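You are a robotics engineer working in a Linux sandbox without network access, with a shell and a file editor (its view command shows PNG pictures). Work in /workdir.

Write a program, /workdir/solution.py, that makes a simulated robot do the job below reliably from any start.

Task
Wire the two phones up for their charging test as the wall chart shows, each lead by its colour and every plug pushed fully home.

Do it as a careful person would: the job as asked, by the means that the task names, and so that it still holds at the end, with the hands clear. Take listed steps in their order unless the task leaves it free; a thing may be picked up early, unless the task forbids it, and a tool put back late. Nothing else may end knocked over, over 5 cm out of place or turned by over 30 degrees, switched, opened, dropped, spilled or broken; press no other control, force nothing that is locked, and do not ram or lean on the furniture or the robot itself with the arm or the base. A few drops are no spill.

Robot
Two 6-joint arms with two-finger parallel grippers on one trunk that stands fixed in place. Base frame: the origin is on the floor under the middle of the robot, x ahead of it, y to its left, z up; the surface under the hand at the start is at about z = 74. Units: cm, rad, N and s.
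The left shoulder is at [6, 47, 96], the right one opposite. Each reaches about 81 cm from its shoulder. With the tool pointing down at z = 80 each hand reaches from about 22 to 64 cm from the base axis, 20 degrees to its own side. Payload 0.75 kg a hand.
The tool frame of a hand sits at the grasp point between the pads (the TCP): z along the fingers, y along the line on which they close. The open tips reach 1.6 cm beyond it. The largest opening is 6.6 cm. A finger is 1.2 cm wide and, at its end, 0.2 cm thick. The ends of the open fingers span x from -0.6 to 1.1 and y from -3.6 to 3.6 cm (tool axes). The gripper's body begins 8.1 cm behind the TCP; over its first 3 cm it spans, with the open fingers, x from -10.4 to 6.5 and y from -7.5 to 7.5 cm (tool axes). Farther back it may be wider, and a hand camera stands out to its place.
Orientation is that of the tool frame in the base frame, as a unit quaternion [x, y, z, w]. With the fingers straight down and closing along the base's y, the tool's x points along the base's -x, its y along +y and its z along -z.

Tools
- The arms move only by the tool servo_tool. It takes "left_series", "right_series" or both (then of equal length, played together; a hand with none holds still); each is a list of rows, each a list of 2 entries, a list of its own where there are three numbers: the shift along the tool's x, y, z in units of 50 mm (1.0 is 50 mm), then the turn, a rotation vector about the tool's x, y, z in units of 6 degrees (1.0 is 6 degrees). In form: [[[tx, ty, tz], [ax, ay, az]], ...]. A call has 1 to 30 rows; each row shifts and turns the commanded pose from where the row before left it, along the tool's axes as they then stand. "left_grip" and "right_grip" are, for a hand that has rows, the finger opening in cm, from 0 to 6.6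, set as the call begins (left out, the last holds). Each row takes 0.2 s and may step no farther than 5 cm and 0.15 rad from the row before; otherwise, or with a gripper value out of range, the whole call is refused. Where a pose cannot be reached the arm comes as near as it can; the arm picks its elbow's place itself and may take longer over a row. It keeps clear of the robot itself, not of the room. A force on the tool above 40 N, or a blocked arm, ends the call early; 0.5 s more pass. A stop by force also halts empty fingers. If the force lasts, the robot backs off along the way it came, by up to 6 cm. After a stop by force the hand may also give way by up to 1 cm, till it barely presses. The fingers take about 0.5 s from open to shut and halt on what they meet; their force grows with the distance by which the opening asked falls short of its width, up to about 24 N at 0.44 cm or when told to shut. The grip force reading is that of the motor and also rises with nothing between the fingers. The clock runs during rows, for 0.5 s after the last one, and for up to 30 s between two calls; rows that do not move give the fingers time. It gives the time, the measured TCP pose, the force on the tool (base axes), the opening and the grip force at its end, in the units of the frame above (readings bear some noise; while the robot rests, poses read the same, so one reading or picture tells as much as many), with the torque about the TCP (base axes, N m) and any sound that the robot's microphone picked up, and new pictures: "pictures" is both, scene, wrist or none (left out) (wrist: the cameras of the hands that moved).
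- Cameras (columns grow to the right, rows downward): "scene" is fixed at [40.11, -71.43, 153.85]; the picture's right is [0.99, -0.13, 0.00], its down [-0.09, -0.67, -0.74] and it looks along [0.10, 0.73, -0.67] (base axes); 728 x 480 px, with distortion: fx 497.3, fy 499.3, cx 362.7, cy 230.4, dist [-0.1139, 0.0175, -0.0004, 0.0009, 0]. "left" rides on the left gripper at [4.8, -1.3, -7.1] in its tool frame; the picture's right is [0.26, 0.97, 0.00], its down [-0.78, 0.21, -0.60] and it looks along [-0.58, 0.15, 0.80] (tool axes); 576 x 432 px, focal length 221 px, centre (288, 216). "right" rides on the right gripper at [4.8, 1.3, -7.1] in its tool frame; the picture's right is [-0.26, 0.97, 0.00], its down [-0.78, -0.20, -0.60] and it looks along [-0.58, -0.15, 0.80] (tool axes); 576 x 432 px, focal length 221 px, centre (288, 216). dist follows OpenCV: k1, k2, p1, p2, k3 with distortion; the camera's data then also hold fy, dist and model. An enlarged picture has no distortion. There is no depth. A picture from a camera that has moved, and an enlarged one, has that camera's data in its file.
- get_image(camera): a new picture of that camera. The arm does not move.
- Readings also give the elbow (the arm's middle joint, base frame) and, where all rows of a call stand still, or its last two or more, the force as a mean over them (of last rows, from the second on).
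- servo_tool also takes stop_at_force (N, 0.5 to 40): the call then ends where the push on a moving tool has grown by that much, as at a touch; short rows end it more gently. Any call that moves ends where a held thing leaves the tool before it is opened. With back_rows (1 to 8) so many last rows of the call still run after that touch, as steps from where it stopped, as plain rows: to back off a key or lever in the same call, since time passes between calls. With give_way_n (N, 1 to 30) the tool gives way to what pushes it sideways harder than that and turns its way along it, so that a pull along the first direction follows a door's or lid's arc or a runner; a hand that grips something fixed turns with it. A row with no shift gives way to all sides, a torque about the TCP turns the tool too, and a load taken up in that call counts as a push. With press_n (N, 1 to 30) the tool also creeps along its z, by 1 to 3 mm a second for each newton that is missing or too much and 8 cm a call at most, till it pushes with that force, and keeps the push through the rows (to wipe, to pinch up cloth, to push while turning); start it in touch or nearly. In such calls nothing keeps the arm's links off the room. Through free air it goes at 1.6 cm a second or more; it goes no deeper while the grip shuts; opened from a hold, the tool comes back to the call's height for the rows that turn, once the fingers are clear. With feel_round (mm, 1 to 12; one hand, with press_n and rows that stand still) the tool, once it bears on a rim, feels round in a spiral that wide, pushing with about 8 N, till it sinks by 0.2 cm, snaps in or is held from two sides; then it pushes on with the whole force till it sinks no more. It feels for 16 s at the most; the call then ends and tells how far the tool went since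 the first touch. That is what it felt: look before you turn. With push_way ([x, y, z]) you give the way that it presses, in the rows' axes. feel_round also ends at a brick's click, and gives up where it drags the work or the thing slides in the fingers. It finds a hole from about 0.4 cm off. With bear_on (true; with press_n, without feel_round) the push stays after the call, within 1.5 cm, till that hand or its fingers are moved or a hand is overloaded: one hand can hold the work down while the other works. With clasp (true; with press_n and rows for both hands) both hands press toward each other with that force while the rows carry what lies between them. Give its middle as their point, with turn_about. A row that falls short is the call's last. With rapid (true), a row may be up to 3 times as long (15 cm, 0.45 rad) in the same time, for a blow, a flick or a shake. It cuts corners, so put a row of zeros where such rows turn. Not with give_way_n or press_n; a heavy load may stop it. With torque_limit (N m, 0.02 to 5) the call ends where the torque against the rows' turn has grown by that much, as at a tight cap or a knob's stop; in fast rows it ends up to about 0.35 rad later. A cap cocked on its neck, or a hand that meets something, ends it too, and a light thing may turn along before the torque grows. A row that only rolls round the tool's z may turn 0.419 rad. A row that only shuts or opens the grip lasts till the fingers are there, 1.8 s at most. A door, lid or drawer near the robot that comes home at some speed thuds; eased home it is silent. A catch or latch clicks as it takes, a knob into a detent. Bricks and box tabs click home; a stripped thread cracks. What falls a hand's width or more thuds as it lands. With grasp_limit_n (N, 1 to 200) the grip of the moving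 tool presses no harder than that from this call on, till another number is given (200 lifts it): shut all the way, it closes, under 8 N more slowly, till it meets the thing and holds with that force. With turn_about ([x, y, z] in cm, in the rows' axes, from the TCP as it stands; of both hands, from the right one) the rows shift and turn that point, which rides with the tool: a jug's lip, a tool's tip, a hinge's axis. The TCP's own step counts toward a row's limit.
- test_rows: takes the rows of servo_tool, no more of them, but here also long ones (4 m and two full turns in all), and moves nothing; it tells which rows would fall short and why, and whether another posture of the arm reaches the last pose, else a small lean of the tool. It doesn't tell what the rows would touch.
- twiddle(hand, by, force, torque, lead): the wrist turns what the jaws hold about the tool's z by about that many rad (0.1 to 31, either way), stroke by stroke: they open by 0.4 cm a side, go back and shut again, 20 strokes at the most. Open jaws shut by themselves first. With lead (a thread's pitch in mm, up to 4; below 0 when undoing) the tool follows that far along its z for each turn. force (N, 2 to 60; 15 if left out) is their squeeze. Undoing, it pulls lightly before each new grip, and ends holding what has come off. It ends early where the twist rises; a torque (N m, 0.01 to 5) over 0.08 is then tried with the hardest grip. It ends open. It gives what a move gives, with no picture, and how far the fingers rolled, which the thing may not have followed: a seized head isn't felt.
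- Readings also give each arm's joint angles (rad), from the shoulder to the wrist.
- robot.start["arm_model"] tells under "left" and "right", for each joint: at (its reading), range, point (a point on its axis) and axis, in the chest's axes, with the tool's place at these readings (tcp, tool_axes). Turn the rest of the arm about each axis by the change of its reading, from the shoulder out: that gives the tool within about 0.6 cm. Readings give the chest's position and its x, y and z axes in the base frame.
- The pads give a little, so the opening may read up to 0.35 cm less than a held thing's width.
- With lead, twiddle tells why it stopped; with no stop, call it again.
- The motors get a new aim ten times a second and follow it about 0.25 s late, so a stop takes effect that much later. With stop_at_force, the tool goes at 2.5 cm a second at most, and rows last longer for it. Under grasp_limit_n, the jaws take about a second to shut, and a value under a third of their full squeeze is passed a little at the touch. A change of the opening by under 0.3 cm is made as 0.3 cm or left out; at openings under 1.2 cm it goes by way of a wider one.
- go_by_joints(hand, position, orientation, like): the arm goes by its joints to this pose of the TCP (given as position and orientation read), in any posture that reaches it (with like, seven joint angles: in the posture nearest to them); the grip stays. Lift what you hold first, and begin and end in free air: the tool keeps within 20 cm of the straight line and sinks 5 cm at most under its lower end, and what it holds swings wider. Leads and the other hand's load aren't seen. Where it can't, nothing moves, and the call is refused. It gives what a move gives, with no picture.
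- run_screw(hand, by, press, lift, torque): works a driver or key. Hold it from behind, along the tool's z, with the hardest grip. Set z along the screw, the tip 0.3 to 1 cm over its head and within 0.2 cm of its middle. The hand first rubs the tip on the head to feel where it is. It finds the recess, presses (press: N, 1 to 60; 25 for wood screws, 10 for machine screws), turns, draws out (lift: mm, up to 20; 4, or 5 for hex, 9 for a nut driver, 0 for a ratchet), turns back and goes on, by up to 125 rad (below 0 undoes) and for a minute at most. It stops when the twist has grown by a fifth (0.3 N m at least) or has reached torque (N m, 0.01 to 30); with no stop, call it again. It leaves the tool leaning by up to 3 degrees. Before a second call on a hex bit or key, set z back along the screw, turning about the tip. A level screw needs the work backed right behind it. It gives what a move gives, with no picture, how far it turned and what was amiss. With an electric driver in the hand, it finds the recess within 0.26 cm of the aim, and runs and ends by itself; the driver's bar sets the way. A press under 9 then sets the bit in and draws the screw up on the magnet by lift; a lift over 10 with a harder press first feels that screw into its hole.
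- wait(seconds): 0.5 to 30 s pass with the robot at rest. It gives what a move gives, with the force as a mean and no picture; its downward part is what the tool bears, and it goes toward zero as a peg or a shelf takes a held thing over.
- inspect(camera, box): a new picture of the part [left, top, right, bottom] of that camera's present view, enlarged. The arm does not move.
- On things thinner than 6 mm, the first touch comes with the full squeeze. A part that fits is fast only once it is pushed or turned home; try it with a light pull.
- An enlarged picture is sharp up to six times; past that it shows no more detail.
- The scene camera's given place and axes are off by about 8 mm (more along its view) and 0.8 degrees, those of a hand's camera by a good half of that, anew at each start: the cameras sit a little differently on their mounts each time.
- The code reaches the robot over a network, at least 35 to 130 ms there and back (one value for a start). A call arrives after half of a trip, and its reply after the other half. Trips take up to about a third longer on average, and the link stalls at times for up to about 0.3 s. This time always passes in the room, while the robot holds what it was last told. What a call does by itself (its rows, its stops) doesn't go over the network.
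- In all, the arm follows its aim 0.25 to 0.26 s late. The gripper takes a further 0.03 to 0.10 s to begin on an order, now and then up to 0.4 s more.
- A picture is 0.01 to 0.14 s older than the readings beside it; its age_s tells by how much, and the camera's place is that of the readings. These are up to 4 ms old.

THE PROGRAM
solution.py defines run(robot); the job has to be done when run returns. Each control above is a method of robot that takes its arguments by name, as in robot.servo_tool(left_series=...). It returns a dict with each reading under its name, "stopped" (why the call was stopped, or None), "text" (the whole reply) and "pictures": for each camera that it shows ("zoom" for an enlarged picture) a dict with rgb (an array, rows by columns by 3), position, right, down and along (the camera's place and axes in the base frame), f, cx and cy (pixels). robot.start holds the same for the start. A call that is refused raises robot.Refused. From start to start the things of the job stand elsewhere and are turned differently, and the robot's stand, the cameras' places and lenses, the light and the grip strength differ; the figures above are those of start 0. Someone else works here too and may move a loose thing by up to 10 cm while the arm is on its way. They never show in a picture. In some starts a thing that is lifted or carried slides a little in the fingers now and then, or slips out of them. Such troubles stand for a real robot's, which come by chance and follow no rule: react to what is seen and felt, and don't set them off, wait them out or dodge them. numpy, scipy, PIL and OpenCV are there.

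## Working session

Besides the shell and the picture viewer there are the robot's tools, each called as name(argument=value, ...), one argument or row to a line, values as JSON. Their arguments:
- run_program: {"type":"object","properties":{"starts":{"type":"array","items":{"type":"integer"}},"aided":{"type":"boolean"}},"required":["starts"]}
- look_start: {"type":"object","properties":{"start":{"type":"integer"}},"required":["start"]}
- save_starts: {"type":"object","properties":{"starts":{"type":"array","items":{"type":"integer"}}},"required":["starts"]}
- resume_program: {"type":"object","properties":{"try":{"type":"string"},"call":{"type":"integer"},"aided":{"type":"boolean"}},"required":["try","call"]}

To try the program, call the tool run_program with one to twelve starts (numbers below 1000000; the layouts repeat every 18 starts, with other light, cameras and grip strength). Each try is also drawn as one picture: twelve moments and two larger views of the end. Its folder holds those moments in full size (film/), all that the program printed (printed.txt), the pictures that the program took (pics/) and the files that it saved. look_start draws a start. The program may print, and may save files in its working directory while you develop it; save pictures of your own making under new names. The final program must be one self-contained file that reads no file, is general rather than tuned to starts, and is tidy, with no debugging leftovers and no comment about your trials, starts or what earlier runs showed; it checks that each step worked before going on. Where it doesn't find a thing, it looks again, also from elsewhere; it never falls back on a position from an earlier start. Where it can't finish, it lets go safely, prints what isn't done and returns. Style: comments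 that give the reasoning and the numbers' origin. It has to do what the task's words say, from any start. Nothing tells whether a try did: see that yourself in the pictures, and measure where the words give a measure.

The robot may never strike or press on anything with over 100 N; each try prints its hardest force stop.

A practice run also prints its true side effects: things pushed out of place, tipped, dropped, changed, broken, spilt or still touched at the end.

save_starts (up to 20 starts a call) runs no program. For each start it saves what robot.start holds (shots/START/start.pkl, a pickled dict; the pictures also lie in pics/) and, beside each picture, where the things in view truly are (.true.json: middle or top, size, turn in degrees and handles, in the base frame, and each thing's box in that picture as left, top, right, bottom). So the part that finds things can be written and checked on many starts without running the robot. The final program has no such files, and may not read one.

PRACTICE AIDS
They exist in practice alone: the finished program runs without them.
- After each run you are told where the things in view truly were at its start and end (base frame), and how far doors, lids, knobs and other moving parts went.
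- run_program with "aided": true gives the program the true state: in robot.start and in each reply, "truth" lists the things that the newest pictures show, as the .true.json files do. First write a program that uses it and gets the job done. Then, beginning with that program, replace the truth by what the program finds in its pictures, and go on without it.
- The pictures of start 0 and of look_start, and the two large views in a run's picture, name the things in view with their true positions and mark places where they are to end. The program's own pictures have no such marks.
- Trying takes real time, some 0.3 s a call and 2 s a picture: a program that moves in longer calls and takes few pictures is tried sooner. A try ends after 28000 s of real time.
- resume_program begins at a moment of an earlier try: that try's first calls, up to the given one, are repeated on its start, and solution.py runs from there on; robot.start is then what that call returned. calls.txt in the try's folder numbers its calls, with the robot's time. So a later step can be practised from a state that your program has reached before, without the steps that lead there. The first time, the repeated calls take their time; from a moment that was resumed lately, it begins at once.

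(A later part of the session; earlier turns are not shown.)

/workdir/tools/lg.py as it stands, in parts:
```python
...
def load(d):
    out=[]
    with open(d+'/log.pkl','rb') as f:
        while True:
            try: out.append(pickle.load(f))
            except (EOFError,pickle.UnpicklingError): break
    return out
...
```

```bash
cd /workdir && cat src/50_hand.py
```

```text
# ---------------------------------------------------------------------------
# A hand at work.
# ---------------------------------------------------------------------------

DOWN = np.array([0.0, 0.0, -1.0])
PAD_GIVE = 0.1  # by so much the opening reads less than a held plug's width
CARRY_HEIGHT = 7.0  # of a plug's axis: over the plugs that are in, yet no long fall if it slips
WIGGLE = (3, -3, 3, -3)  # degrees of roll during a push, which take off some of the friction
LOOKOUT_HEIGHT = 11.0  # from here the camera sees the row of sockets under the shut fingers

# The hand as balls (x, y, z, radius) in tool axes: the fingers' backs and
# knuckles, the rail that they slide on, the two cameras and the wrist.
HAND_BALLS = np.array(
    [(-0.19 - 0.36 * back, y * (1 + 0.25 * back), 1.6 - back, 0.0) for back in range(7) for y in (-0.8, 0.8)]
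    + [(x, y, -6.0, 1.9) for x in (-1, 1) for y in (-1.8, 1.8)] + [(0, y, -9.8, 2.2) for y in (-5.4, -2, 2, 5.4)]
    + [(4.8, 0, -8.5, 1.9), (-8.2, 0, -10, 2.6), (-4.5, 0, -11, 2.3), (0, 0, -13, 3.5), (0, 0, -19, 3.5)])
BULKY = HAND_BALLS[:, 3] > 0
# Points on and between the backs of the fingers, when they are open for a plug.
OPEN_FINGERS = np.array([(-0.19 - 0.36 * back, y * (1.7 + 0.33 * back), 1.6 - back)
                         for back in range(7) for y in np.linspace(-1, 1, 7)])


def hands_apart(tools, other):
    """The gaps (cm) between a hand at each of these poses and the other one."""
    middles = carry_all(tools, HAND_BALLS[:, :3])
    return np.min([np.linalg.norm(middles - middle, axis=-1) - HAND_BALLS[:, 3] - radius
                   for middle, radius in zip(carry(other, HAND_BALLS[:, :3]), HAND_BALLS[:, 3])], axis=(0, -1))


class Hand(Arm):
    """An arm at work on the bench.

    Its readings stay some millimetres off, differently in each posture. So the
    last steps are steered by close views that hold both the plug and its goal.
    """

    def __init__(self, robot, side, devices):
        super().__init__(robot, side)
        self.find_mount(robot.start["pictures"][side])
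        self.devices = devices
        self.sign = 1 if side == "left" else -1
        self.parking = shift(28, 38 * self.sign, 104) @ hand_axes(90)
        self.ready = self.joints_for(shift(35, 15 * self.sign, 98) @ hand_axes(90))
        self.parked = False
        self.held = None  # the plug's pose in the tool's frame
        self.drag = np.zeros(6)  # the load that the joints' friction alone shows
        self.pressing = np.zeros(6)  # the force and torque last asked for
        self.way_back = []

    # -- Getting about --------------------------------------------------------

    def go(self, *targets, **options):
        if not self.travel(*targets, **options):
            raise Setback("the arm was held up on its way")

    def rise(self):
        """Back away from the devices and up, from wherever the hand is."""
        x, _, z = self.tool[:3, 3]
        if z < 92:
            back = shift(x=-min(3.0, max(0.0, x - 40))) @ self.tool
            # On the table the fingers would rake up cords.
            clear = shift(z=1.0 if z < TABLE + 3 else 0.0)
            self.move(clear @ self.tool, shift(z=1.5) @ clear @ back, shift(x=-1, z=94 - z) @ back, step=2.5)

    def park(self):
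        """Go out of the other arm's way. High up, the hand can point down only on its own side of the middle."""
        for _ in range(3):
            if not self.parked:
                self.rise()
                clear = shift(30, self.sign * max(12, self.sign * self.tool[1, 3]), 102) @ hand_axes(90)
                self.parked = self.travel(clear, self.parking, grip=FULL_OPEN)
        if not self.parked:
            raise Setback(f"the {self.side} arm cannot get out of the way")

    def clearance(self, tools, balls=HAND_BALLS):
        """The least gap (cm) between the hand at this pose, or at each of many, and a device."""
        middles = carry_all(np.asarray(tools), balls[:, :3])
        gaps = []
        for device in self.devices:
            for box in DEVICE_BOXES[device.name]:
                outside = np.maximum(carry(inverse(device.pose), middles) @ box[:, :3].T + box[:, 3], 0)
                gaps.append(np.linalg.norm(outside, axis=-1) - balls[:, 3])
        return np.min(gaps, axis=(0, -1))

    def ease_of(self, *targets):
        """How well the arm can take these poses: 1 at best, 0 or less if it cannot."""
        worst, angles = 1.0, self.ready
        for target in targets:
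            if worst > 0:
                angles = self.chain.posture(target, angles)
                worst = min(worst, self.chain.ease(angles))
        return worst

    # -- Looking --------------------------------------------------------------

    def look_from(self, x, y, z, axes):
        """Bring the camera to this place, or as near as the arm can, and give its whole view."""
        self.rise()
        for nearer in (0, 5, 10, 15, 20):
            target = pose((x - nearer / 2, y + nearer * self.sign, z) - carry(axes, self.mount[:3, 3]), axes[:3, :3])
            if self.ease_of(target) > 0.1:
                self.travel(target, rest=2, grip=FULL_OPEN)
                break
        return self.look()

    def look_down(self, x, y):
        """A view from high above (x, y). The camera is mounted 15 degrees askew, which the hand's roll takes out."""
        return self.look_from(x, y, 111, hand_axes(93) @ turn("z", 15 * self.sign))

    def survey(self, devices):
        """Find these devices, looking at their fronts from the likeliest place first and then from elsewhere."""
        for y in (10, 24, -4, 36, -16):
            missing = [device for device in devices if not device.sure]
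            if missing:
                view = self.look_from(29, y * self.sign, 101, hand_axes(58 if y < 15 else 68))
                for device in missing:
                    device.spot(view)

    def sight(self, device, pitch, yaw, roll):
        """Measure a device with the hand turned by these angles to its front, 26 cm off, where nothing is in the way.

        Gives the joints' readings and the device's pose in the tool's frame, or None.
        """
        device.level()
        facing = device.pose @ shift(z=4) @ turn("z", yaw * self.sign)
        eye = carry(facing @ turn("y", pitch - 10), (-26, 0, 0))
        axes = pose(axes=facing[:3, :3]) @ hand_axes(pitch) @ turn("z", roll * self.sign)
        if device.spot(self.look_from(*eye, axes)):
            view = self.look_at(carry(device.pose, DEVICE_OUTLINES[device.name].points), 1.0)
            if device.renew(view, 0.8):
                return self.told, self.angles, inverse(view.tool) @ device.pose
        return None

    def see_plug(self, end, guess, reach):
        """Look closely for a plug that lies within `reach` cm of `guess`, and give the fit."""
        view = self.look_at(carry(guess, end.shape.box), reach + 0.4)
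        # It lies flat on the table, unless a cord lifts one end.
        middle = (-end.shape.length / 2, 0, 0)
        guesses = turned(guess, 8, 1, "z", middle) + turned(guess, 10, 2, "y", middle)[1:]
        fit = best_fit(view, end.outline, end.starts(view, guesses, reach), spread(0.3, (2, 3, 4)), 0.15, True)
        keep(fit); note(self, "plug", six(fit.pose), "off", (fit.pose - guess)[:3, 3], fit.share, fit.count)  #dev
        if fit.share < 0.5 or fit.count < 20:
            raise Setback("the plug is not where it was")
        return fit

    def check_opening(self, end):
        if abs(self.opening + PAD_GIVE - end.shape.width) > 0.2:
            note(self, "opening", self.opening)  #dev
            raise Setback("the plug is not in the fingers")

    def fit_held(self, view, outline_of, starts, reach):
        """Between flat pads the plug can only slide along them and pivot."""
        trust = spread((reach, reach / 5, reach), (4 * reach, 12 * reach, 4 * reach))
        fit = best_fit(view, outline_of, starts, trust, 0.12, any_colour=True)
        keep(fit)  #dev
        change = inverse(self.held) @ inverse(view.tool) @ fit.pose  #dev
        if np.abs(twist(change) * [1, 1, 1, 3, 3, 3]).max() > 0.12 or fit.share < 0.75: note(self, "held change", six(change), fit.share, fit.count, self.opening)  #dev
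        if fit.share > 0.5 and fit.count >= 12:
            self.held = inverse(view.tool) @ fit.pose
        return fit.share > 0.5

    def find_held(self, end):
        """Measure afresh how the plug sits in the fingers, where all of its outline shows. Gives the view."""
        self.check_opening(end)
        view = self.look_at(carry(self.tool @ self.held, end.shape.box), 0.6)
        guesses = turned(view.tool @ self.held, 4, 6, "y", (-end.shape.length / 2, 0, 0))
        if not self.fit_held(view, end.outline, end.starts(view, guesses, 0.5), 0.4):
            raise Setback("the plug cannot be made out in the fingers")
        return view

    def tip(self, end):
        """The pose of the held plug's tip in the socket's frame."""
        return inverse(end.socket()) @ self.tool @ self.held @ shift(x=end.shape.tip)

    def see_socket(self, end, reach, follow=True):
        """Measure the device anew, `follow` small shifts of the held plug, and give the tip's pose."""
        self.check_opening(end)
        view = self.look_at(np.vstack([carry(self.tool @ self.held, end.shape.box), end.front()]))
        if follow and not self.fit_held(view, end.outline_at_socket, [view.tool @ self.held], 0.15):
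            raise Miss("the plug has shifted in the fingers")
        end.device.renew(view, reach, (end.shape, view.tool @ self.held))
        tip = self.tip(end)
        note(self, "tip", six(tip), end.device.fit)  #dev
        return tip

    def see_seated(self, end, nearer):
        """Look at a plug that was put in. Gives its pose in the socket's frame, or None if it is gone."""
        self.rise()
        lookout = shift(x=nearer) @ self.lookout(end, inverse(end.grip(end.pitch)))
        self.go(shift(z=3) @ lookout, lookout, rest=2, grip=FULL_OPEN)
        end.device.renew(self.look_at(end.front(), 1.5), 2.0)
        view = self.look_at(carry(end.socket(), end.shape.box), 2.5)
        end.device.renew(view, 0.2)
        # Its tip keeps the plug at the socket. It may stand out, and a pin lets it roll, a short tip sag or lean.
        if end.shape.round:
            play, tilts = (10, 1.5, 1.5), turned(np.eye(4), 22, 2, "x")
        else:
            play, tilts = (3, 6, 6), turned(np.eye(4), 12, 1) + turned(turn("y", -12), 12, 1)
        guesses = (end.socket() @ tilt @ shift(x=-out) for out in (0, 0.2, end.shape.tip / 2) for tilt in tilts)
        fit = best_fit(view, end.outline_at_socket, guesses, spread((0.4, 0.06, 0.06), play), 0.25, any_colour=True)
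        keep(fit); note(self, "SEATED", end, six(inverse(end.socket()) @ fit.pose), fit.share, fit.count, end.device.fit)  #dev
        return inverse(end.socket()) @ fit.pose if fit.share > 0.55 else None

    # -- Taking a plug --------------------------------------------------------

    @staticmethod
    def hover(taking):
        """Back along the fingers from a grip: the camera sees little that is straight below the hand."""
        return shift(z=2.5) @ taking @ shift(z=-6.5)

    def taking_merit(self, taking):
        """How good this pose is for taking a plug from the table: 1 at best, 0 or less if impossible."""
        merit, hover = min(1.0, self.clearance(taking) / 2.0), self.hover(taking)
        # A finger that comes down on a plug that is in, or on the first of its cord, levers it loose.
        fingers = carry(taking, OPEN_FINGERS)
        for end in (end for device in self.devices for end in device.ends if end.home):
            root = carry(end.socket(), spots(-np.arange(0.5, 6.1, 0.5), 0, 0))
            merit = min(merit, nearest(fingers[fingers[:, 2] < TABLE + 5], root).min(initial=9) - 0.7)
        return min(merit, self.ease_of(shift(z=8) @ hover, hover, taking)) if merit > 0 else 0.0

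    def putting_merit(self, end, pitch):
        """The same for putting the plug in with a grip at this pitch. It sits best in the fingers at 56 degrees."""
        grip = end.grip(pitch)
        seated = end.socket() @ grip
        # Shut on a plug that is home, the fingers are 0.7 cm from the front at best; the rest should keep 2 cm off.
        merit = min(1.0, self.clearance(seated) / 0.7, self.clearance(shift(x=-2) @ seated, HAND_BALLS[BULKY]) / 2.0)
        if merit > 0:
            merit = min(merit, self.ease_of(self.lookout(end, inverse(grip)), shift(x=-6) @ seated, seated))
        return max(0.0, merit) * (1 - abs(pitch - 56) / 80) * (1 - abs(end.roll) / 120)

    def close_on(self, end, plug, grip, width, way, see, leeway=0.3):
        """Come along `way` to this grip, its height right to `leeway` cm, and shut the fingers on this width.

        see(pose) gives the plug's pose anew.
        """
        aim = pose(-2.2 * way) @ plug @ grip
        for attempt in range(5):
            if not self.arrive(aim, way, 3.0):
                raise Setback("the arm was held up on its way to the plug")
            plug = see(plug)
            ahead, aside, above = carry(inverse(plug) @ self.tool, FINGER_NEAR) - carry(grip, FINGER_NEAR)
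            note(self, "take", np.array([ahead, aside, above]), six(inverse(plug) @ self.tool @ inverse(grip)), self.load[:3])  #dev
            # More than 8 N upward is the table, or a cord under the fingers: it is no use to aim lower.
            down = self.load[2] > 8
            if down and above > 1.5:
                raise Setback("something is in the fingers' way")
            if attempt and abs(ahead) < 0.33 and abs(aside) < 0.7 and (abs(above) < leeway or down and above < 0.55):
                break
            goal = shift(z=above + 0.15 if down else 0) @ plug @ grip
            aim = displaced(self.aim, difference(self.tool, goal))
        # The pads will centre the plug and turn it square to them.
        self.held = inverse(grip) @ untwist(twist(grip @ inverse(self.tool) @ plug) * (1, 0, 1, 0, 1, 0))
        if self.load[2] > 9:
            # Fingers that press hard on the mat stick to it as they shut.
            self.move(self.sprung(self.aim, self.load * (1 - 6 / self.load[2])), rest=1)
        if not self.play([], grip=0, rest=5):
            self.play([], grip=0, rest=5)
        # A cord that is caught as well, if only in the plug's rounded corner, adds 0.05 cm or more.
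        excess = self.opening + PAD_GIVE - width
        end.snagged = excess > 0.045
        if end.snagged or excess < -0.2:
            note(self, "opening", self.opening)  #dev
            self.let_go(end)
            raise Setback("a cord is caught in the fingers" if end.snagged else "the fingers have missed the plug")
        return plug

    def come_over(self, end, plug, grip):
        """Bring the open fingers over this grip on the plug that was seen lying at `plug`. Gives its pose anew."""
        hover = self.hover(plug @ grip)
        self.rise()
        self.go(shift(z=8) @ hover, hover, rest=2, grip=end.shape.width + 1.8)
        return self.see_plug(end, plug, 2.0).pose

    def grasp(self, end, plug, pitch, high=False):
        """Take hold of a loose plug. Gives the pose where it was.

        With a `high` grip the fingers' ends pass over a cord that lies beside it.
        """
        def see(last):
            # A black plug shows poorly between the fingers. The last sight of it then stands.
            close = self.see_plug(end, last, 0.6)
            return close.pose if close.share > 0.7 else last
        grip = shift(z=1.2 * CORD_WIDTH * high) @ end.grip(pitch)
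        plug = self.come_over(end, plug, grip)
        return self.close_on(end, plug, grip, end.shape.width, DOWN, see, 0.1 if high else 0.3)

    def draw_back(self, end, plug, grip):
        """With this grip on its cord, draw a plug that the fingers cannot get at backward, and off the devices."""
        self.close_on(end, self.come_over(end, plug, grip), grip, CORD_WIDTH, DOWN, lambda last: last)
        self.relax()
        lifted = shift(z=1.2) @ self.aim
        self.move(lifted, pose(-6 * unit(plug[:3, 0] + (0.4, 0, 0))) @ lifted, step=1.0, rest=2)
        self.let_go(end)

    def grasp_at_socket(self, end, depth):
        """Take hold of a plug whose shoulder is at this depth. Set by the socket, the fingers square the plug."""
        def see(_):
            end.device.renew(self.look_at(end.front()), 1.0)
            return end.socket() @ shift(x=depth)
        grip = end.grip(end.pitch)
        self.play([], grip=end.shape.width + 2.4, rest=2)
        # From behind, which keeps the fingers off the supply's knobs.
        self.close_on(end, end.socket() @ shift(x=depth), grip, end.shape.width, (end.socket() @ grip)[:3, 2], see)

    def check_grip(self, end):
        view = self.find_held(end)
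        if overlaid(view, end.shape, view.tool @ self.held):
            raise Setback("another cord lies across the plug")

    def lift(self, back=0.0):
        """Take the gripped plug off the table, first drawing it `back` cm out from under what may lie on it."""
        self.relax()
        out = pose(-back * (self.tool @ self.held)[:3, 0]) @ self.aim
        self.move(shift(z=0.8) @ self.aim, shift(z=1.0) @ out, shift(z=3.2) @ out, step=1.0, rest=2)

    def carry_to(self, goal):
        """Carry the lifted plug to this pose of the tool, far enough back to pass the devices."""
        lift = max(0.0, TABLE + CARRY_HEIGHT - (self.tool @ self.held)[2, 3])
        balls = np.vstack([HAND_BALLS, np.r_[carry(self.held, (1.0, 0, 0)), 1.0]])
        for back in (0, 3, 6, 9):
            lifted = shift(-min(back, 3), 0, lift) @ self.tool
            between = shift(x=-back) @ displaced(lifted, difference(lifted, goal) / 2)
            way = [lifted, between, goal] if back else [lifted, goal]
            gaps = self.clearance(route(lifted, way, 2.0), balls)
            if gaps.min() > min(3.0, gaps[-1] - 0.3):
                break
        # Tipped down, the wrist stays bent where the arm would otherwise not get through.
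        way = [max((tool @ turn("y", degrees) for degrees in (0, 10, 20)),
                   key=lambda tipped: min(0.3, self.ease_of(tipped))) for tool in way[:-1]]
        self.go(*way, goal, step=2.0, rest=2)

    def let_go(self, end):
        """Open the fingers and take them up and back. Going back, the hand drifts sideways by a centimetre."""
        back = -(self.tool @ self.held)[:3, 0]
        self.play([], grip=end.shape.width + 2.4, rest=3)
        self.held = None
        self.move(pose(0.6 * back) @ shift(z=1.8) @ self.aim, pose(3.5 * back) @ shift(z=5) @ self.aim, rest=2)

    def put_down(self, end, plug):
        """Lay the held plug on the table at this pose. The fingers are opened whatever happens."""
        try:
            if self.opening > 0.3:
                lying = plug @ inverse(self.held)
                self.carry_to(shift(z=CARRY_HEIGHT - 1) @ lying)
                self.move(displaced(self.aim, difference(self.tool, shift(z=0.2) @ lying)), step=1.0, rest=2)
        finally:
            self.let_go(end)

    # -- Putting it in --------------------------------------------------------

    def lookout(self, end, held):
        return end.socket() @ shift(-end.shape.tip - 5.5, 0, LOOKOUT_HEIGHT - end.place[2, 3]) @ inverse(held)

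    def tool_at(self, end, depth, offset=(0, 0)):
        """The tool's pose with the plug square to its socket, its tip `depth` cm inside and `offset` (y, z) aside."""
        return end.socket() @ shift(depth - end.shape.tip, *offset) @ inverse(self.held)

    def approach(self, end, depth, offset=(0, 0)):
        if self.clearance(self.tool_at(end, end.shape.tip)) < 0.15:
            raise Setback("the plug has slid too far in the fingers")
        aim = displaced(self.aim, difference(self.tool, self.tool_at(end, depth, offset)))
        if not self.arrive(aim, end.socket()[:3, 0], 2.0):
            raise Setback("the arm was held up before the socket")

    def bring(self, end):
        """Carry the plug that was just lifted to 4.5 cm before its socket."""
        self.carry_to(self.lookout(end, self.held))
        self.see_socket(end, 2.0, follow=False)
        self.go(self.tool_at(end, -4.5), step=1.5)

    def slip(self, end):
        """The way (y, z of the socket) in which the tip slides over the front when it is driven against it.

        The arm is stiff along itself and soft across, so it gives way sideways.
        """
        rates = end.socket()[:3, :3].T @ self.chain.forward(self.angles)[1][:3]
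        give = rates @ (rates / STIFFNESS).T
        return unit(-give[1:, 0] / give[0, 0])

    def sweep(self, end, across):
        """Let the tip slide over the hole, `across` cm beside its middle, so that it drops in.

        The hole leaves 0.5 mm all round, less than the arm can be placed to. A
        slide finds it from 1.2 mm beside its line and anywhere along it.
        Gives the tip's pose in the socket's frame.
        """
        along = self.slip(end)
        aside = np.array([-along[1], along[0]])
        offset = across * aside - 0.28 * along
        for _ in range(6):
            # Come in by stages: the depth is the least certain of what is seen.
            first = self.tip(end)[0, 3] < -1.5
            self.approach(end, -0.9 if first else -0.45, offset)
            tip = self.see_socket(end, 0.6 if first else 0.4)
            miss = offset - tip[1:3, 3]
            if (abs(miss @ aside) < 0.1 and abs(miss @ along) < 0.16 and -0.7 < tip[0, 3] < -0.1
                    and np.abs(twist(tip)[3:]).max() < np.radians(2)):
                break
        self.drag, axes = self.load, end.socket()[:3, :3]
        steps = np.arange(0.13, 0.85 - tip[0, 3], 0.13)
        self.play([pose(axes @ (step, *(miss * min(1.0, step / 0.4)))) @ self.aim for step in steps], rest=3)
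        tip = self.see_socket(end, 0.4)
        note(self, "SWEEP", across, along, tip[:3, 3], axes.T @ (self.load - self.drag)[:3])  #dev
        if np.hypot(*tip[1:3, 3]) > 0.35 or (tip[0, 3] < 0.35 and tip[1:3, 3] @ along > 0.2):
            raise Miss("the tip slid past the hole")
        return tip

    def bear(self, point, force, wiggle=()):
        """Press with `force` (N) at `point`, beyond the joints' drag. `wiggle`: degrees to roll the wrist by, in turn.

        The readings scatter by 1.5 N, so only part of what they show amiss is made good at a time.
        """
        wanted = self.wrench(point, force)
        aim = self.sprung(self.aim, wanted - self.pressing + 0.6 * (self.pressing + self.load - self.drag))
        self.pressing = wanted
        return self.move(*(aim @ turn("z", degrees) for degrees in wiggle), aim, step=1.2, rest=3)

    def push_home(self, end, tip, enough=17):
        """Push straight, harder by steps, till the plug is heard to snap in, or is seen home under `enough` N.

        A plug snaps at 13 to 16 N, and the supply and the holder slide at about
        17. Leaning down adds to their grip on the mat.
        """
        self.pressing, self.sounds, start = self.drag - self.load, [], end.socket()
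        # By 11.5 N a tip that is in the hole has gone on by a quarter of its length; one on the rim has not.
        least = min(tip[0, 3] + 0.14 * end.shape.tip, 0.6 * end.shape.tip)
        for force in (7, 10, 11.5, 13, 14, 15, 16, 17, 18.5, 20, 22):
            # In the hole's mouth the tip is steered to the middle.
            axes = end.socket()[:3, :3]
            sideways = -axes[:, 1:] @ unit(tip[1:3, 3]) if tip[0, 3] < 0.25 else DOWN
            point = carry(end.socket(), tip[:3, 3])
            went = self.bear(point, force * axes[:, 0] + 2.0 * sideways, WIGGLE)
            if any("snap" in sound for sound in self.sounds):
                note(self, "push", force, tip[:3, 3], end.socket()[:3, :3].T @ (self.load - self.drag)[:3], True)  #dev
                # The catch takes 0.15 cm before the shoulder meets the front.
                self.bear(point, 13 * axes[:, 0] + 2.0 * DOWN, WIGGLE)
                return
            tip = self.see_socket(end, 0.5)
            slid = (inverse(start) @ end.socket())[0, 3]
            note(self, "push", force, tip[:3, 3], end.socket()[:3, :3].T @ (self.load - self.drag)[:3], "slid", slid)  #dev
            # Short of its catch, a plug stands out by 0.2 cm.
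            if force >= enough and tip[0, 3] > end.shape.tip - 0.07:
                return
            if slid > 1.0:
                raise Setback("the device slides away before the plug is home")
            if not went or (force > 11 and tip[0, 3] < least) or (force > 8 and tip[0, 3] < 0.12):
                break
        raise Miss("the plug does not go in")

    def draw_out(self, end):
        """Back off from the socket, to where the plug hangs free."""
        self.relax()
        out = min(self.tip(end)[0, 3], -3.0)
        self.move(displaced(self.aim, difference(self.tool, self.tool_at(end, out))), step=0.7, rest=2)

    def put_in(self, end):
        for across in (0, 0.1, -0.1, 0.19, -0.19, 0.04):
            # From here the plug's shoulder shows against the plain front, below the socket.
            self.approach(end, -2.5)
            self.find_held(end)
            self.see_socket(end, 0.8, follow=False)
            try:
                return self.push_home(end, self.sweep(end, across))
            except Miss as miss:
                note(self, "MISS", miss)  #dev
                self.draw_out(end)
        raise Setback("the plug does not go in")

    def put_back_in(self, end):
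        """Push a loosened plug home, or else put it in anew. One that was not out past its catch makes no sound."""
        try:
            self.relax()
            self.drag = np.zeros(6)
            self.push_home(end, self.see_socket(end, 0.6, follow=False), 14)
        except Miss as miss:
            note(self, "MISS", miss)  #dev
            self.draw_out(end)
            self.put_in(end)

    # -- Holding the meter down -----------------------------------------------

    def holds(self, meter):
        """Tool poses within reach that set the fingers' ends on the meter's top, and their y on the meter."""
        depth, half, height = DEVICE_SIZES["meter"]
        places = spots(np.linspace(2.5, depth - 2, 5), np.linspace(2 - half, half - 2, 9), height)
        points, shoulder = carry(meter.pose, places), self.chain.points[1]
        outward = np.degrees(np.arctan2(*(points.mean(0) - shoulder)[1::-1]))
        tools = []
        for inward, pitch, roll in spots((-15, 0, 15, 30, 45, 60), (20, 30, 42, 55), (-60, -30, 0, 30, 60)):
            axes = turn("z", outward - self.sign * inward) @ hand_axes(pitch) @ turn("z", roll)
            tools += [pose(point, axes[:3, :3]) for point in points - carry(axes, FINGER_NEAR)]
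        tools, sides = np.array(tools), np.resize(places[:, 1], len(tools))
        # The wrist is 20 cm behind the TCP; at 60.6 cm from the shoulder the elbow is straight.
        near = np.linalg.norm(tools[:, :3, 3] - 20 * tools[:, :3, 2] - shoulder, axis=1) < 59
        return tools[near], sides[near]

    def best_hold(self, end, other, holds):
        """Where to press on the meter while the other hand is at `other`: (merit up to 1, tool pose or None).

        The nearer to the plug's line, the less the meter can turn about the fingers.
        """
        tools, sides = holds
        if len(tools):
            gaps = np.minimum(hands_apart(tools, other), 1.5 + self.clearance(tools, HAND_BALLS[BULKY]))
            askew = np.abs(tools[:, 2, 1]) + np.abs(tools[:, 2, 2] + 0.67)
            merits = np.minimum(gaps, 5.0) / 5.0 * (1 - np.abs(sides - end.place[1, 3]) / 50 - askew / 5)
            for index in np.argsort(-merits)[:60]:
                if gaps[index] > 2.0 and self.ease_of(*self.hold_way(tools[index])) > 0.15:
                    self.gap = gaps[index]  #dev
                    return merits[index], tools[index]
        return 0.0, None

    def hold_way(self, tool):
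        """From its own side and from above, over the supply's top."""
        above = shift(z=4.0) @ tool
        return [shift(-3, 14 * self.sign, 10) @ above, shift(z=5) @ above @ shift(z=-3), above, tool]

    def hold_down(self, tool):
        """Set the shut fingers on the meter and press down with 20 N, which trebles its grip on the mat."""
        self.parked = False
        self.way_back = self.hold_way(tool)[-2::-1]
        self.go(*self.way_back[::-1], grip=0, rest=2)
        self.move(displaced(self.aim, difference(self.tool, shift(z=-0.4) @ tool)), step=0.7, rest=2)
        note(self, "hold touch", difference(tool, self.tool)[:3], self.load[:3], self.gap)  #dev
        self.drag, self.pressing = np.zeros(6), -self.load
        for force in (12, 20, 20):
            self.bear(carry(self.tool, FINGER_NEAR), force * DOWN)
        note(self, "hold", difference(tool, self.tool)[:3], self.load[:3])  #dev
        # Farther off its place than this, it could be in the other hand's way.
        if self.load[2] < 12 or np.linalg.norm(difference(tool, self.tool)[:3]) > 1.8:
            raise Setback("the other hand cannot hold the meter down")

    def release(self):
        self.relax()
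        self.move(shift(z=3) @ self.aim)
        self.parked = self.travel(*self.way_back, self.parking)
```

```bash
cd /workdir && cat src/38_bench.py src/35_finding.py src/10_geom.py
```

```text
# ---------------------------------------------------------------------------
# The devices and the leads' ends.
# ---------------------------------------------------------------------------


class Setback(Exception):
    """A step did not work; the text says which."""


class Miss(Setback):
    """One try at a socket did not work; another can be made with the same grip."""


class Device:
    """A device, with the pose at which it was last seen."""

    def __init__(self, name):
        self.name, self.pose = name, None
        self.sure = False  # it has been seen since anything last went amiss
        self.ends = []

    def level(self):
        self.pose = upright(*self.pose[:2, 3], TABLE, heading(self.pose))

    def edges(self, *plugs):
        """Gives outline_of(view, pose): what the fingers, its own plugs and these (shape, pose) do not hide."""
        plugs += tuple((end.shape, end.socket()) for end in self.ends if end.home)

        def outline_of(view, where):
            outline = DEVICE_OUTLINES[self.name]
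            points = carry(where, outline.points)
            # A printed stroke has to be three pixels wide to show two edges.
            hidden = (outline.parts == "print") & (view.f / np.linalg.norm(points - view.eye, axis=1) < 22)
            hidden |= view.behind_fingers(points, 0.04)
            for shape, place in plugs:
                for solid in (*shape.solids.values(), shape.cord()):
                    hidden |= view.behind(points, solid, place, 0.08)
            return outline[~hidden]
        return outline_of

    def spot(self, view):
        """Seek the device all over a whole picture. True if it is found."""
        edges = self.edges()
        # The supply's front is narrow, so its colours tell little of how it is turned.
        guesses = turned(rough_device(view, self.name), *((6, 4) if self.name == "supply" else (4, 3)))
        # The distance is the least sure, so the fit is begun from several.
        starts = [slide_outline(view, edges, guesses, 2.1, 0.3, [depth]) for depth in (0, -1.5, 1.5, -3, 3, 4.5)]
        fit = max((fit_outline(view, edges, start, spread(1.5, (4, 4, 5)), 0.5) for start in starts),
                  key=lambda fit: fit.share)
        keep(fit); note(None, "spot", self.name, six(fit.pose), fit.share, fit.count)  #dev
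        found = fit.share > 0.58 and fit.count > 65
        if found:
            self.pose, self.sure = fit.pose, True
        return found

    def renew(self, view, reach, *plugs):
        """Measure the pose anew in a close view; it is known to `reach` cm. True if the view shows enough for that."""
        edges = self.edges(*plugs)
        start = slide_outline(view, edges, turned(self.pose, 3, reach > 1.5), reach, reach / 10,
                              np.linspace(-reach, reach, 5))
        trust = spread(reach, (0.3 + reach / 3, 0.3 + reach / 3, 0.5 + 1.5 * reach))
        fit = fit_outline(view, edges, self.pose, trust, max(0.15, reach / 4), start=start)
        keep(fit); self.fit = (round(fit.share, 2), fit.count)  #dev
        if fit.share > 0.55 and fit.count >= 8:
            self.pose = fit.pose
            return True
        if fit.count > 30 * fit.share or reach > 1.5:
            note(None, "socket lost", fit.share, fit.count)  #dev
            raise Setback("the device is not where it was")
        return False


class End:
    """One end of a lead, and the socket that the wall chart gives it."""

    def __init__(self, colour, shape, device, label):
        self.colour, self.shape, self.device, self.label = colour, shape, device, label
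        device.ends.append(self)
        self.place = shift(0, *SOCKETS[device.name][label])
        self.partner = None  # the lead's other end
        self.wing = 1 if shape is BANANA else -1  # its lead hangs to the left of the meter's middle, or to the right
        self.roll = 0  # degrees: a round pin goes in at any roll, which frees the hand to lean sideways
        self.hand, self.pitch = None, None  # how it was put in
        self.home = False
        self.snagged = False  # the last grip on it caught another cord as well
        self.moves, self.setbacks = 0, 0
        self.trouble = "it was not tried"

    def __str__(self):
        return f"{self.colour} {self.shape.name} plug into {self.device.name} {self.label}"

    def socket(self):
        """The plug's pose when it is home."""
        return self.device.pose @ self.place @ turn("x", self.roll)

    def spans(self, where):
        """Is this pose, from left to right, between the lead's two sockets?"""
        return (where - self.socket())[1, 3] * (where - self.partner.socket())[1, 3] < 0

    def front(self):
        """The part of the device's front round the socket."""
        return carry(self.device.pose @ self.place, spots(0, (-8, 8), (-3.8, 3.0)))

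    def outline(self, view, where):
        """The plug's edges that can be seen past the fingers."""
        outline = self.shape.outline(view, where, PLUG_WEIGHTS[self.colour])
        points = carry(where, outline.points)
        # A black plug has no edge to show where a black finger is behind it.
        return outline[~(view.over_fingers(points) if self.colour == "black" else view.behind_fingers(points, 0.03))]

    def outline_at_socket(self, view, where):
        """Without the shoulder, which is lost against a socket of the plug's own colour."""
        outline = self.outline(view, where)
        return outline if self.shape is WIDE else outline[outline.points[:, 0] < -0.5]

    def starts(self, view, guesses, reach):
        """Poses to fit the plug from: the likeliest guess, and where sliding the guesses by up to `reach` cm leads."""
        yield guesses[0]
        for choice in (guesses[:1], guesses):
            for outline_of in (self.outline, lambda *where: self.outline(*where) + self.shape.rim):
                # A glossy top can be lighter or darker than what is behind it, so edges of any kind count.
                yield slide_outline(view, outline_of, choice, reach, reach / 12, (-0.4, 0, 0.4), any_colour=True)

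    def grip(self, pitch):
        """The tool's pose in the plug's frame: finger ends level with its underside, well behind the shoulder."""
        axes = hand_axes(pitch)
        corner = np.array([0.85 - self.shape.length, 0, -self.shape.height / 2])
        return pose(corner - carry(axes, FINGER_NEAR), axes[:3, :3])

# ---------------------------------------------------------------------------
# Finding things roughly, by their colours.
# ---------------------------------------------------------------------------


def ramp(values, zero, one):
    return np.clip((values - zero) / (one - zero), 0, 1).astype(np.float32)


def colour_maps(view):
    """How surely each pixel has each colour, from 0 to 1.

    Colours are taken relative to the green mat, which cancels the camera's
    cast and exposure. In logs of r / g and b / g, greys lie 0.25 and 0.15
    above the mat; white is 0.5 lighter than it and black 0.6 darker.
    """
    logs = np.log(cv2.GaussianBlur(view.rgb, (0, 0), 0.6) + 4.0)
    redness, blueness, light = logs[..., 0] - logs[..., 1], logs[..., 2] - logs[..., 1], logs[..., 1]
    mat = (redness < -0.03) & (blueness < 0.0) & (redness + blueness < -0.25) & (light > np.log(40))
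    if mat.sum() > 200:
        redness, blueness, light = (plane - np.median(plane[mat]) for plane in (redness, blueness, light))
        # Sunlight falls on parts of the mat, so lightness is taken against the mat close by.
        light = light - cv2.blur(light * mat, (41, 41)) / (cv2.blur(mat.astype(np.float32), (41, 41)) + 0.2)
    red = ramp(redness, 0.55, 0.9) * ramp(blueness, -0.5, -0.2)
    blue = ramp(blueness - 0.5 * redness, 0.25, 0.6) * ramp(light, -1.3, -0.9)
    yellow = ramp(blueness, -0.3, -0.6) * ramp(redness, 0.15, 0.3)
    plain = (1 - red) * (1 - blue) * (1 - yellow)
    grey = plain * ramp(redness + blueness, 0.12, 0.26)
    return {"red": red, "blue": blue, "yellow": yellow, "mat": plain - grey,
            "white": grey * ramp(light, -0.2, 0.05), "black": grey * ramp(light, -0.1, -0.35)}


def open_view(view):
    """1 where the picture is not taken up by the fingers, else 0."""
    columns, rows = np.meshgrid(*(np.arange(1.5, size, 4) for size in view.size))
    points = view.eye + 40.0 * unit(view.rays(np.c_[columns.ravel(), rows.ravel()]))
    free = ~view.behind_fingers(points, 0.1).reshape(rows.shape)
    return cv2.resize(free.astype(np.float32), tuple(int(size) for size in view.size))


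# Places on and before each device, with the colour that shows there.
DEVICE_COLOURS = {
    "meter": [("yellow", spots(0, np.linspace(-9, 9, 8), (1.3, 2.5))),
              ("yellow", spots((0.5, 6, 12), (-9, 0, 9), 9.6)),
              ("black", spots(0, (-7, -4.3, -1.5, 1.5, 4.3, 7), 7.34)),
              ("mat", spots((-2.5, -1), np.linspace(-11, 11, 8), 0))],
    "supply": [("white", spots(0, (-5.2, 0, 5.2), (1.4, 2.6, 4.5, 7.3))),
               ("black", spots(0, (-4.2, -1.4, 1.4, 4.2), (9.8, 12.3))),
               ("red", spots(0, (-3.5, -2.5), (3.7, 4.3))),
               ("mat", spots((-2.5, -1), np.linspace(-7, 7, 6), 0))],
    "holder": [("white", spots(0, (2.5, 3.5, 4.5, 6.5, 7.5, 8.5), (3.8, 4.4))),
               ("blue", spots(0, (-2.5, -3.5, -4.5, -6.5, -7.5, -8.5), (3.8, 4.4))),
               ("black", spots((2.5, 5), (-7.5, -5.5, -3.5, 3.5, 5.5, 7.5), 4.7)),
               ("mat", spots((-2.5, -1), np.linspace(-10, 10, 6), 0))],
}


def rough_device(view, name):
    """The device's likeliest place on the bench, trying all to a centimetre and 5 degrees."""
    colours, free = colour_maps(view), open_view(view)
    places = spots(np.arange(36, 72.0), np.arange(-52, 52.0), TABLE)[:, None]
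    best, found = -1.0, None
    for degrees in range(-40, 41, 5):
        score = 0.0
        for colour, points in DEVICE_COLOURS[name]:
            pixels = view.pixels(places + carry(turn("z", degrees), points))
            # A hidden spot speaks neither for nor against.
            seen = sample(free, pixels) * view.inside(pixels, 0)
            score = score + np.mean(seen * sample(colours[colour], pixels) + 0.25 * (1 - seen), axis=1)
        if score.max() > best:
            best, found = score.max(), upright(*places[score.argmax(), 0], degrees)
    return found


def plug_stencil(degrees, cell):
    """Weights that answer to a plug seen from above: body and cord, and nothing round its nose."""
    steps = np.arange(-24, 25) * cell
    x, y = np.meshgrid(steps, steps, indexing="ij")
    along, across, _ = np.moveaxis(carry(turn("z", -degrees), np.dstack([x, y, 0 * x])), -1, 0)
    across = np.abs(across)
    parts = ((0.75, (np.abs(along) < 1.15) & (across < 0.52)),
             (0.25, (along < -1.5) & (along > -3.2) & (across < 0.2)),
             (-0.35, (along > 2.0) & (along < 3.4) & (across < 0.9)),
             (-0.35, (np.abs(along) < 1.5) & (across > 1.4) & (across < 1.9)),
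             (-0.3, (along < -2.2) & (along > -3.2) & (across > 0.7) & (across < 1.3)))
    return sum(weight * part / part.sum() for weight, part in parts).astype(np.float32)


class Plan:
    """A whole picture's colours, redrawn as a plan of the bench."""

    CELL = 0.15

    def __init__(self, view):
        self.view = view
        self.points = np.stack(np.meshgrid(np.arange(16, 68, self.CELL), np.arange(-58, 58, self.CELL),
                                           [TABLE + 0.5], indexing="ij"), -1)[:, :, 0]
        pixels = view.pixels(self.points)
        seen = sample(open_view(view), pixels) * view.inside(pixels, 0)
        self.colours = {name: (sample(plane, pixels) * seen).astype(np.float32)
                        for name, plane in colour_maps(view).items()}

    def plugs(self, colour, solids):
        """Poses (of the body's middle) where a loose plug of that colour may lie, likeliest first.

        `solids` are (face planes, pose) of known things: what shows there is no loose plug.
        """
        headings = np.arange(-180, 180, 10)
        answers = np.array([cv2.filter2D(self.colours[colour], -1, plug_stencil(degrees, self.CELL))
                            for degrees in headings])
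        score = answers.max(0) * ramp(cv2.blur(self.colours["mat"], (35, 35)), 0.15, 0.45)
        peaks = (score >= cv2.dilate(score, np.ones((13, 13)))) & (score > (0.5 if colour == "black" else 0.62))
        found = []
        for i, j in sorted(np.argwhere(peaks), key=lambda peak: -score[tuple(peak)]):
            if not any(self.view.behind(self.points[i, j][None], solid, where)[0] for solid, where in solids):
                found.append(upright(*self.points[i, j], headings[answers[:, i, j].argmax()]))
        return found

    def room(self, points):
        """For each point, how far (cm) the mat is seen to be bare all round it."""
        bare = (cv2.blur(self.colours["mat"], (3, 3)) > 0.6).astype(np.uint8)
        cells = (points[None, :, 1::-1] - self.points[0, 0, 1::-1]) / self.CELL
        return sample(cv2.distanceTransform(bare, cv2.DIST_L2, 5), cells)[0] * self.CELL



def crowded(view, shape, where):
    """Does another cord lie where the fingers would come down beside this plug, or on it?"""
    asides = np.linspace(0.25, 0.95, 5) + shape.width / 2
    points = carry(where, spots(np.linspace(-0.4 - shape.length, -0.2, 16), np.r_[asides, -asides], 0))
    points = points[~view.behind(points, shape.solids["body"], where, 0.15) & ~view.behind_fingers(points)]
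    bare = sample(colour_maps(view)["mat"], view.pixels(points)[None]) > 0.4 if len(points) else True
    return np.mean(bare) < 0.95 or overlaid(view, shape, where)


def overlaid(view, shape, where):
    """Does a cord lie across the plug? Its top is of one colour; light and shade vary that by 0.2 (logs) at most."""
    points = carry(where, spots(np.linspace(0.25 - shape.length, -0.3, 12), np.linspace(-0.3, 0.3, 7) * shape.width,
                                shape.height / 2))
    points = points[~view.behind_fingers(points, 0.05) & ~view.behind(points, shape.solids["sleeve"], where, 0.05)]
    if len(points) < 20:
        return False
    logs = np.log(sample(cv2.GaussianBlur(view.rgb, (0, 0), 2), view.pixels(points)[None])[0] + 12)
    logs -= np.median(logs, axis=0)
    return np.percentile(np.abs(logs - 0.75 * logs.mean(1, keepdims=True)).max(1), 85) > 0.36
import cv2
import numpy as np
from scipy.ndimage import gaussian_filter1d
from scipy.optimize import least_squares
from scipy.spatial import ConvexHull
from scipy.spatial.transform import Rotation

# ---------------------------------------------------------------------------
# Poses: 4 x 4 matrices, lengths in cm.
# ---------------------------------------------------------------------------


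def pose(position=(0, 0, 0), axes=None):
    matrix = np.eye(4)
    matrix[:3, 3] = position
    if axes is not None:
        matrix[:3, :3] = axes
    return matrix


def shift(x=0.0, y=0.0, z=0.0):
    return pose((x, y, z))


def turn(axis, degrees):
    return pose(axes=Rotation.from_euler(axis, degrees, degrees=True).as_matrix())


def inverse(matrix):
    axes = matrix[:3, :3].T
    return pose(-axes @ matrix[:3, 3], axes)


def carry(matrix, points):
    return np.asarray(points, float) @ matrix[:3, :3].T + matrix[:3, 3]


def carry_all(matrices, points):
    """A list of points as each of many poses carries it."""
    return points @ np.swapaxes(matrices[..., :3, :3], -1, -2) + matrices[..., None, :3, 3]


def twist(matrix):
    """A small pose as six numbers: its shift and its rotation vector."""
    return np.r_[matrix[:3, 3], Rotation.from_matrix(matrix[:3, :3]).as_rotvec()]


def untwist(six):
    return pose(six[:3], Rotation.from_rotvec(six[3:]).as_matrix())


def heading(matrix):
    """Direction of a frame's x axis seen from above, in degrees."""
    return float(np.degrees(np.arctan2(matrix[1, 0], matrix[0, 0])))


def upright(x, y, z, degrees):
    return shift(x, y, z) @ turn("z", degrees)


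def turned(where, step, count, axis="z", about=(0, 0, 0)):
    """A pose, and then the same turned about one of its axes by up to `count` steps (degrees) to either side."""
    return [where @ pose(about) @ turn(axis, k * step) @ pose(np.negative(about))
            for k in sorted(range(-count, count + 1), key=abs)]


def nearest(points, others):
    """For each point, how far off the nearest of the others is, seen from above."""
    return np.linalg.norm(points[..., None, :2] - others[:, :2], axis=-1).min(-1)


def hand_axes(pitch):
    """Tool axes with the fingers pointing along +x, `pitch` degrees downward."""
    return turn("y", 90.0 + pitch)


def unit(vectors):
    return vectors / (np.linalg.norm(vectors, axis=-1, keepdims=True) + 1e-12)


def spots(xs, ys, zs):
    """All points with one of these x, one of these y and one of these z."""
    return np.stack(np.meshgrid(xs, ys, zs), -1).reshape(-1, 3).astype(float)


def spread(cm, degrees):
    """Standard deviations of a pose along and about its own axes."""
    return np.r_[np.broadcast_to(cm, 3), np.radians(np.broadcast_to(degrees, 3))]
```

```bash
cd /workdir; ls tools; ls shots/0 shots/0/pics; python3 - <<'E'
import json
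t=json.load(open('/workdir/shots/0/pics/'+sorted([f for f in __import__('os').listdir('/workdir/shots/0/pics') if f.endswith('scene.true.json')])[0]))
print(json.dumps(t)[:3000])
E
```

```text
__pycache__
base.py
build.sh
bundle.py
dev.py
dv.py
ed.py
ef.py
exp10.py
exp11.py
exp12.py
exp13.py
exp14.py
exp7.py
exp8.py
exp9.py
final.sh
holderm.py
holderm2.py
idle.py
kfit.py
kin.py
lg.py
lint.py
mk2.py
mkset.py
mont.py
off.py
ov.py
plugm.py
replay13.py
seat.py
seq.py
sets.py
sm.sh
t_chroma.py
t_close.py
t_col.py
t_err.py
t_find.py
t_grip.py
t_held.py
t_held2.py
t_hold.py
t_lying.py
t_lying2.py
t_plan.py
t_seated.py
t_tip.py
t_top.py
top.py
tt.py
tw.py
tx.py
shots/0:
pics
start.pkl

shots/0/pics:
000_left.json
000_left.png
000_left.true.json
000_right.json
000_right.png
000_right.true.json
000_scene.json
000_scene.png
000_scene.true.json
{"time_s": 0.0, "things": [{"name": "red lead", "centre": [30.4, 6.1, 74.3], "corners": [[23.4, 7.5, 74.2], [24.3, 2.0, 74.2], [40.3, 4.0, 74.5], [38.7, 11.9, 74.5]], "top_z": 74.6, "box": [238, 238, 319, 280]}, {"name": "red banana plug", "centre": [41.2, 12.4, 74.5], "size": [1.1, 1.1, 5.3], "yaw": -79.0, "tilt": 90, "foot_top_z": [74.0, 75.1], "box": [309, 232, 331, 240]}, {"name": "red banana plug", "centre": [42.8, 4.6, 74.5], "size": [1.1, 1.1, 5.3], "yaw": -79.0, "tilt": 90, "foot_top_z": [74.0, 75.1], "box": [318, 255, 342, 265]}, {"name": "black lead", "centre": [30.4, 30.5, 74.3], "corners": [[23.4, 29.1, 74.2], [38.3, 24.2, 74.5], [40.3, 32.0, 74.5], [25.6, 35.1, 74.2]], "top_z": 74.6, "box": [268, 182, 311, 205]}, {"name": "black banana plug", "centre": [42.8, 31.3, 74.5], "size": [1.1, 1.1, 5.3], "yaw": -105.0, "tilt": 90, "foot_top_z": [74.0, 75.1], "box": [311, 182, 332, 188]}, {"name": "black banana plug", "centre": [40.7, 23.6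, 74.5], "size": [1.1, 1.1, 5.3], "yaw": -105.0, "tilt": 90, "foot_top_z": [74.0, 75.1], "box": [305, 202, 326, 208]}, {"name": "blue lead", "centre": [27.3, -7.2, 74.2], "corners": [[21.4, -3.8, 74.2], [20.8, -10.2, 74.2], [36.9, -11.1, 74.4], [36.6, -3.1, 74.5]], "top_z": 74.5, "box": [218, 288, 306, 330]}, {"name": "blue wide usb plug", "centre": [38.7, -3.1, 74.5], "size": [1.7, 1.0, 4.5], "yaw": -90.0, "tilt": 90, "foot_top_z": [74.0, 75.0], "box": [303, 283, 325, 293]}, {"name": "blue small usb plug", "centre": [38.8, -11.1, 74.4], "size": [1.3, 0.8, 4.0], "yaw": -90.0, "tilt": 90, "foot_top_z": [74.0, 74.8], "box": [306, 315, 327, 323]}, {"name": "white lead", "centre": [34.9, -19.7, 74.2], "corners": [[27.6, -18.5, 74.2], [41.0, -28.1, 74.4], [44.9, -21.1, 74.5], [30.6, -13.8, 74.2]], "top_z": 74.5, "box": [257, 334, 354, 397]}, {"name": "white wide usb plug", "centre": [46.7, -22.2, 74.5], "size": [1.7, 1.0, 4.5], "yaw": -121.0, "tilt": 90, "foot_top_z": [74.0, 75.0], "box": [353, 356, 377, 370]}, {"name": "white small usb plug", "centre": [42.6, -29.1, 74.4], "size": [1.3, 0.8, 4.0], "yaw": -121.0, "tilt": 90, "foot_top_z": [74.0, 74.8], "box": [336, 394, 357, 407]}, {"name": "charge meter", "centre": [58.0, 5.5, 78.8], "size": [20.0, 14.0, 9.6], "yaw": -90.0, "tilt": 0, "foot_top_z": [74.0, 83.6], "box": [361, 188, 443, 287]}, {"name": "bench supply", "centre": [60.4, 25.3, 81.5], "size": [12.6, 20.9, 15.0], "yaw": -92.0, "tilt": 0, "foot_top_z": [74.0, 89.0], "box": [350, 129, 444, 212]}, {"name": "phone holder", "centre": [61.3, -17.6, 76.3], "size": [22.0, 15.2, 4.7], "yaw": -89.0, "tilt": 0, "foot_top_z": [74.0, 78.7], "box": [390, 279, 495, 390]}]}
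```

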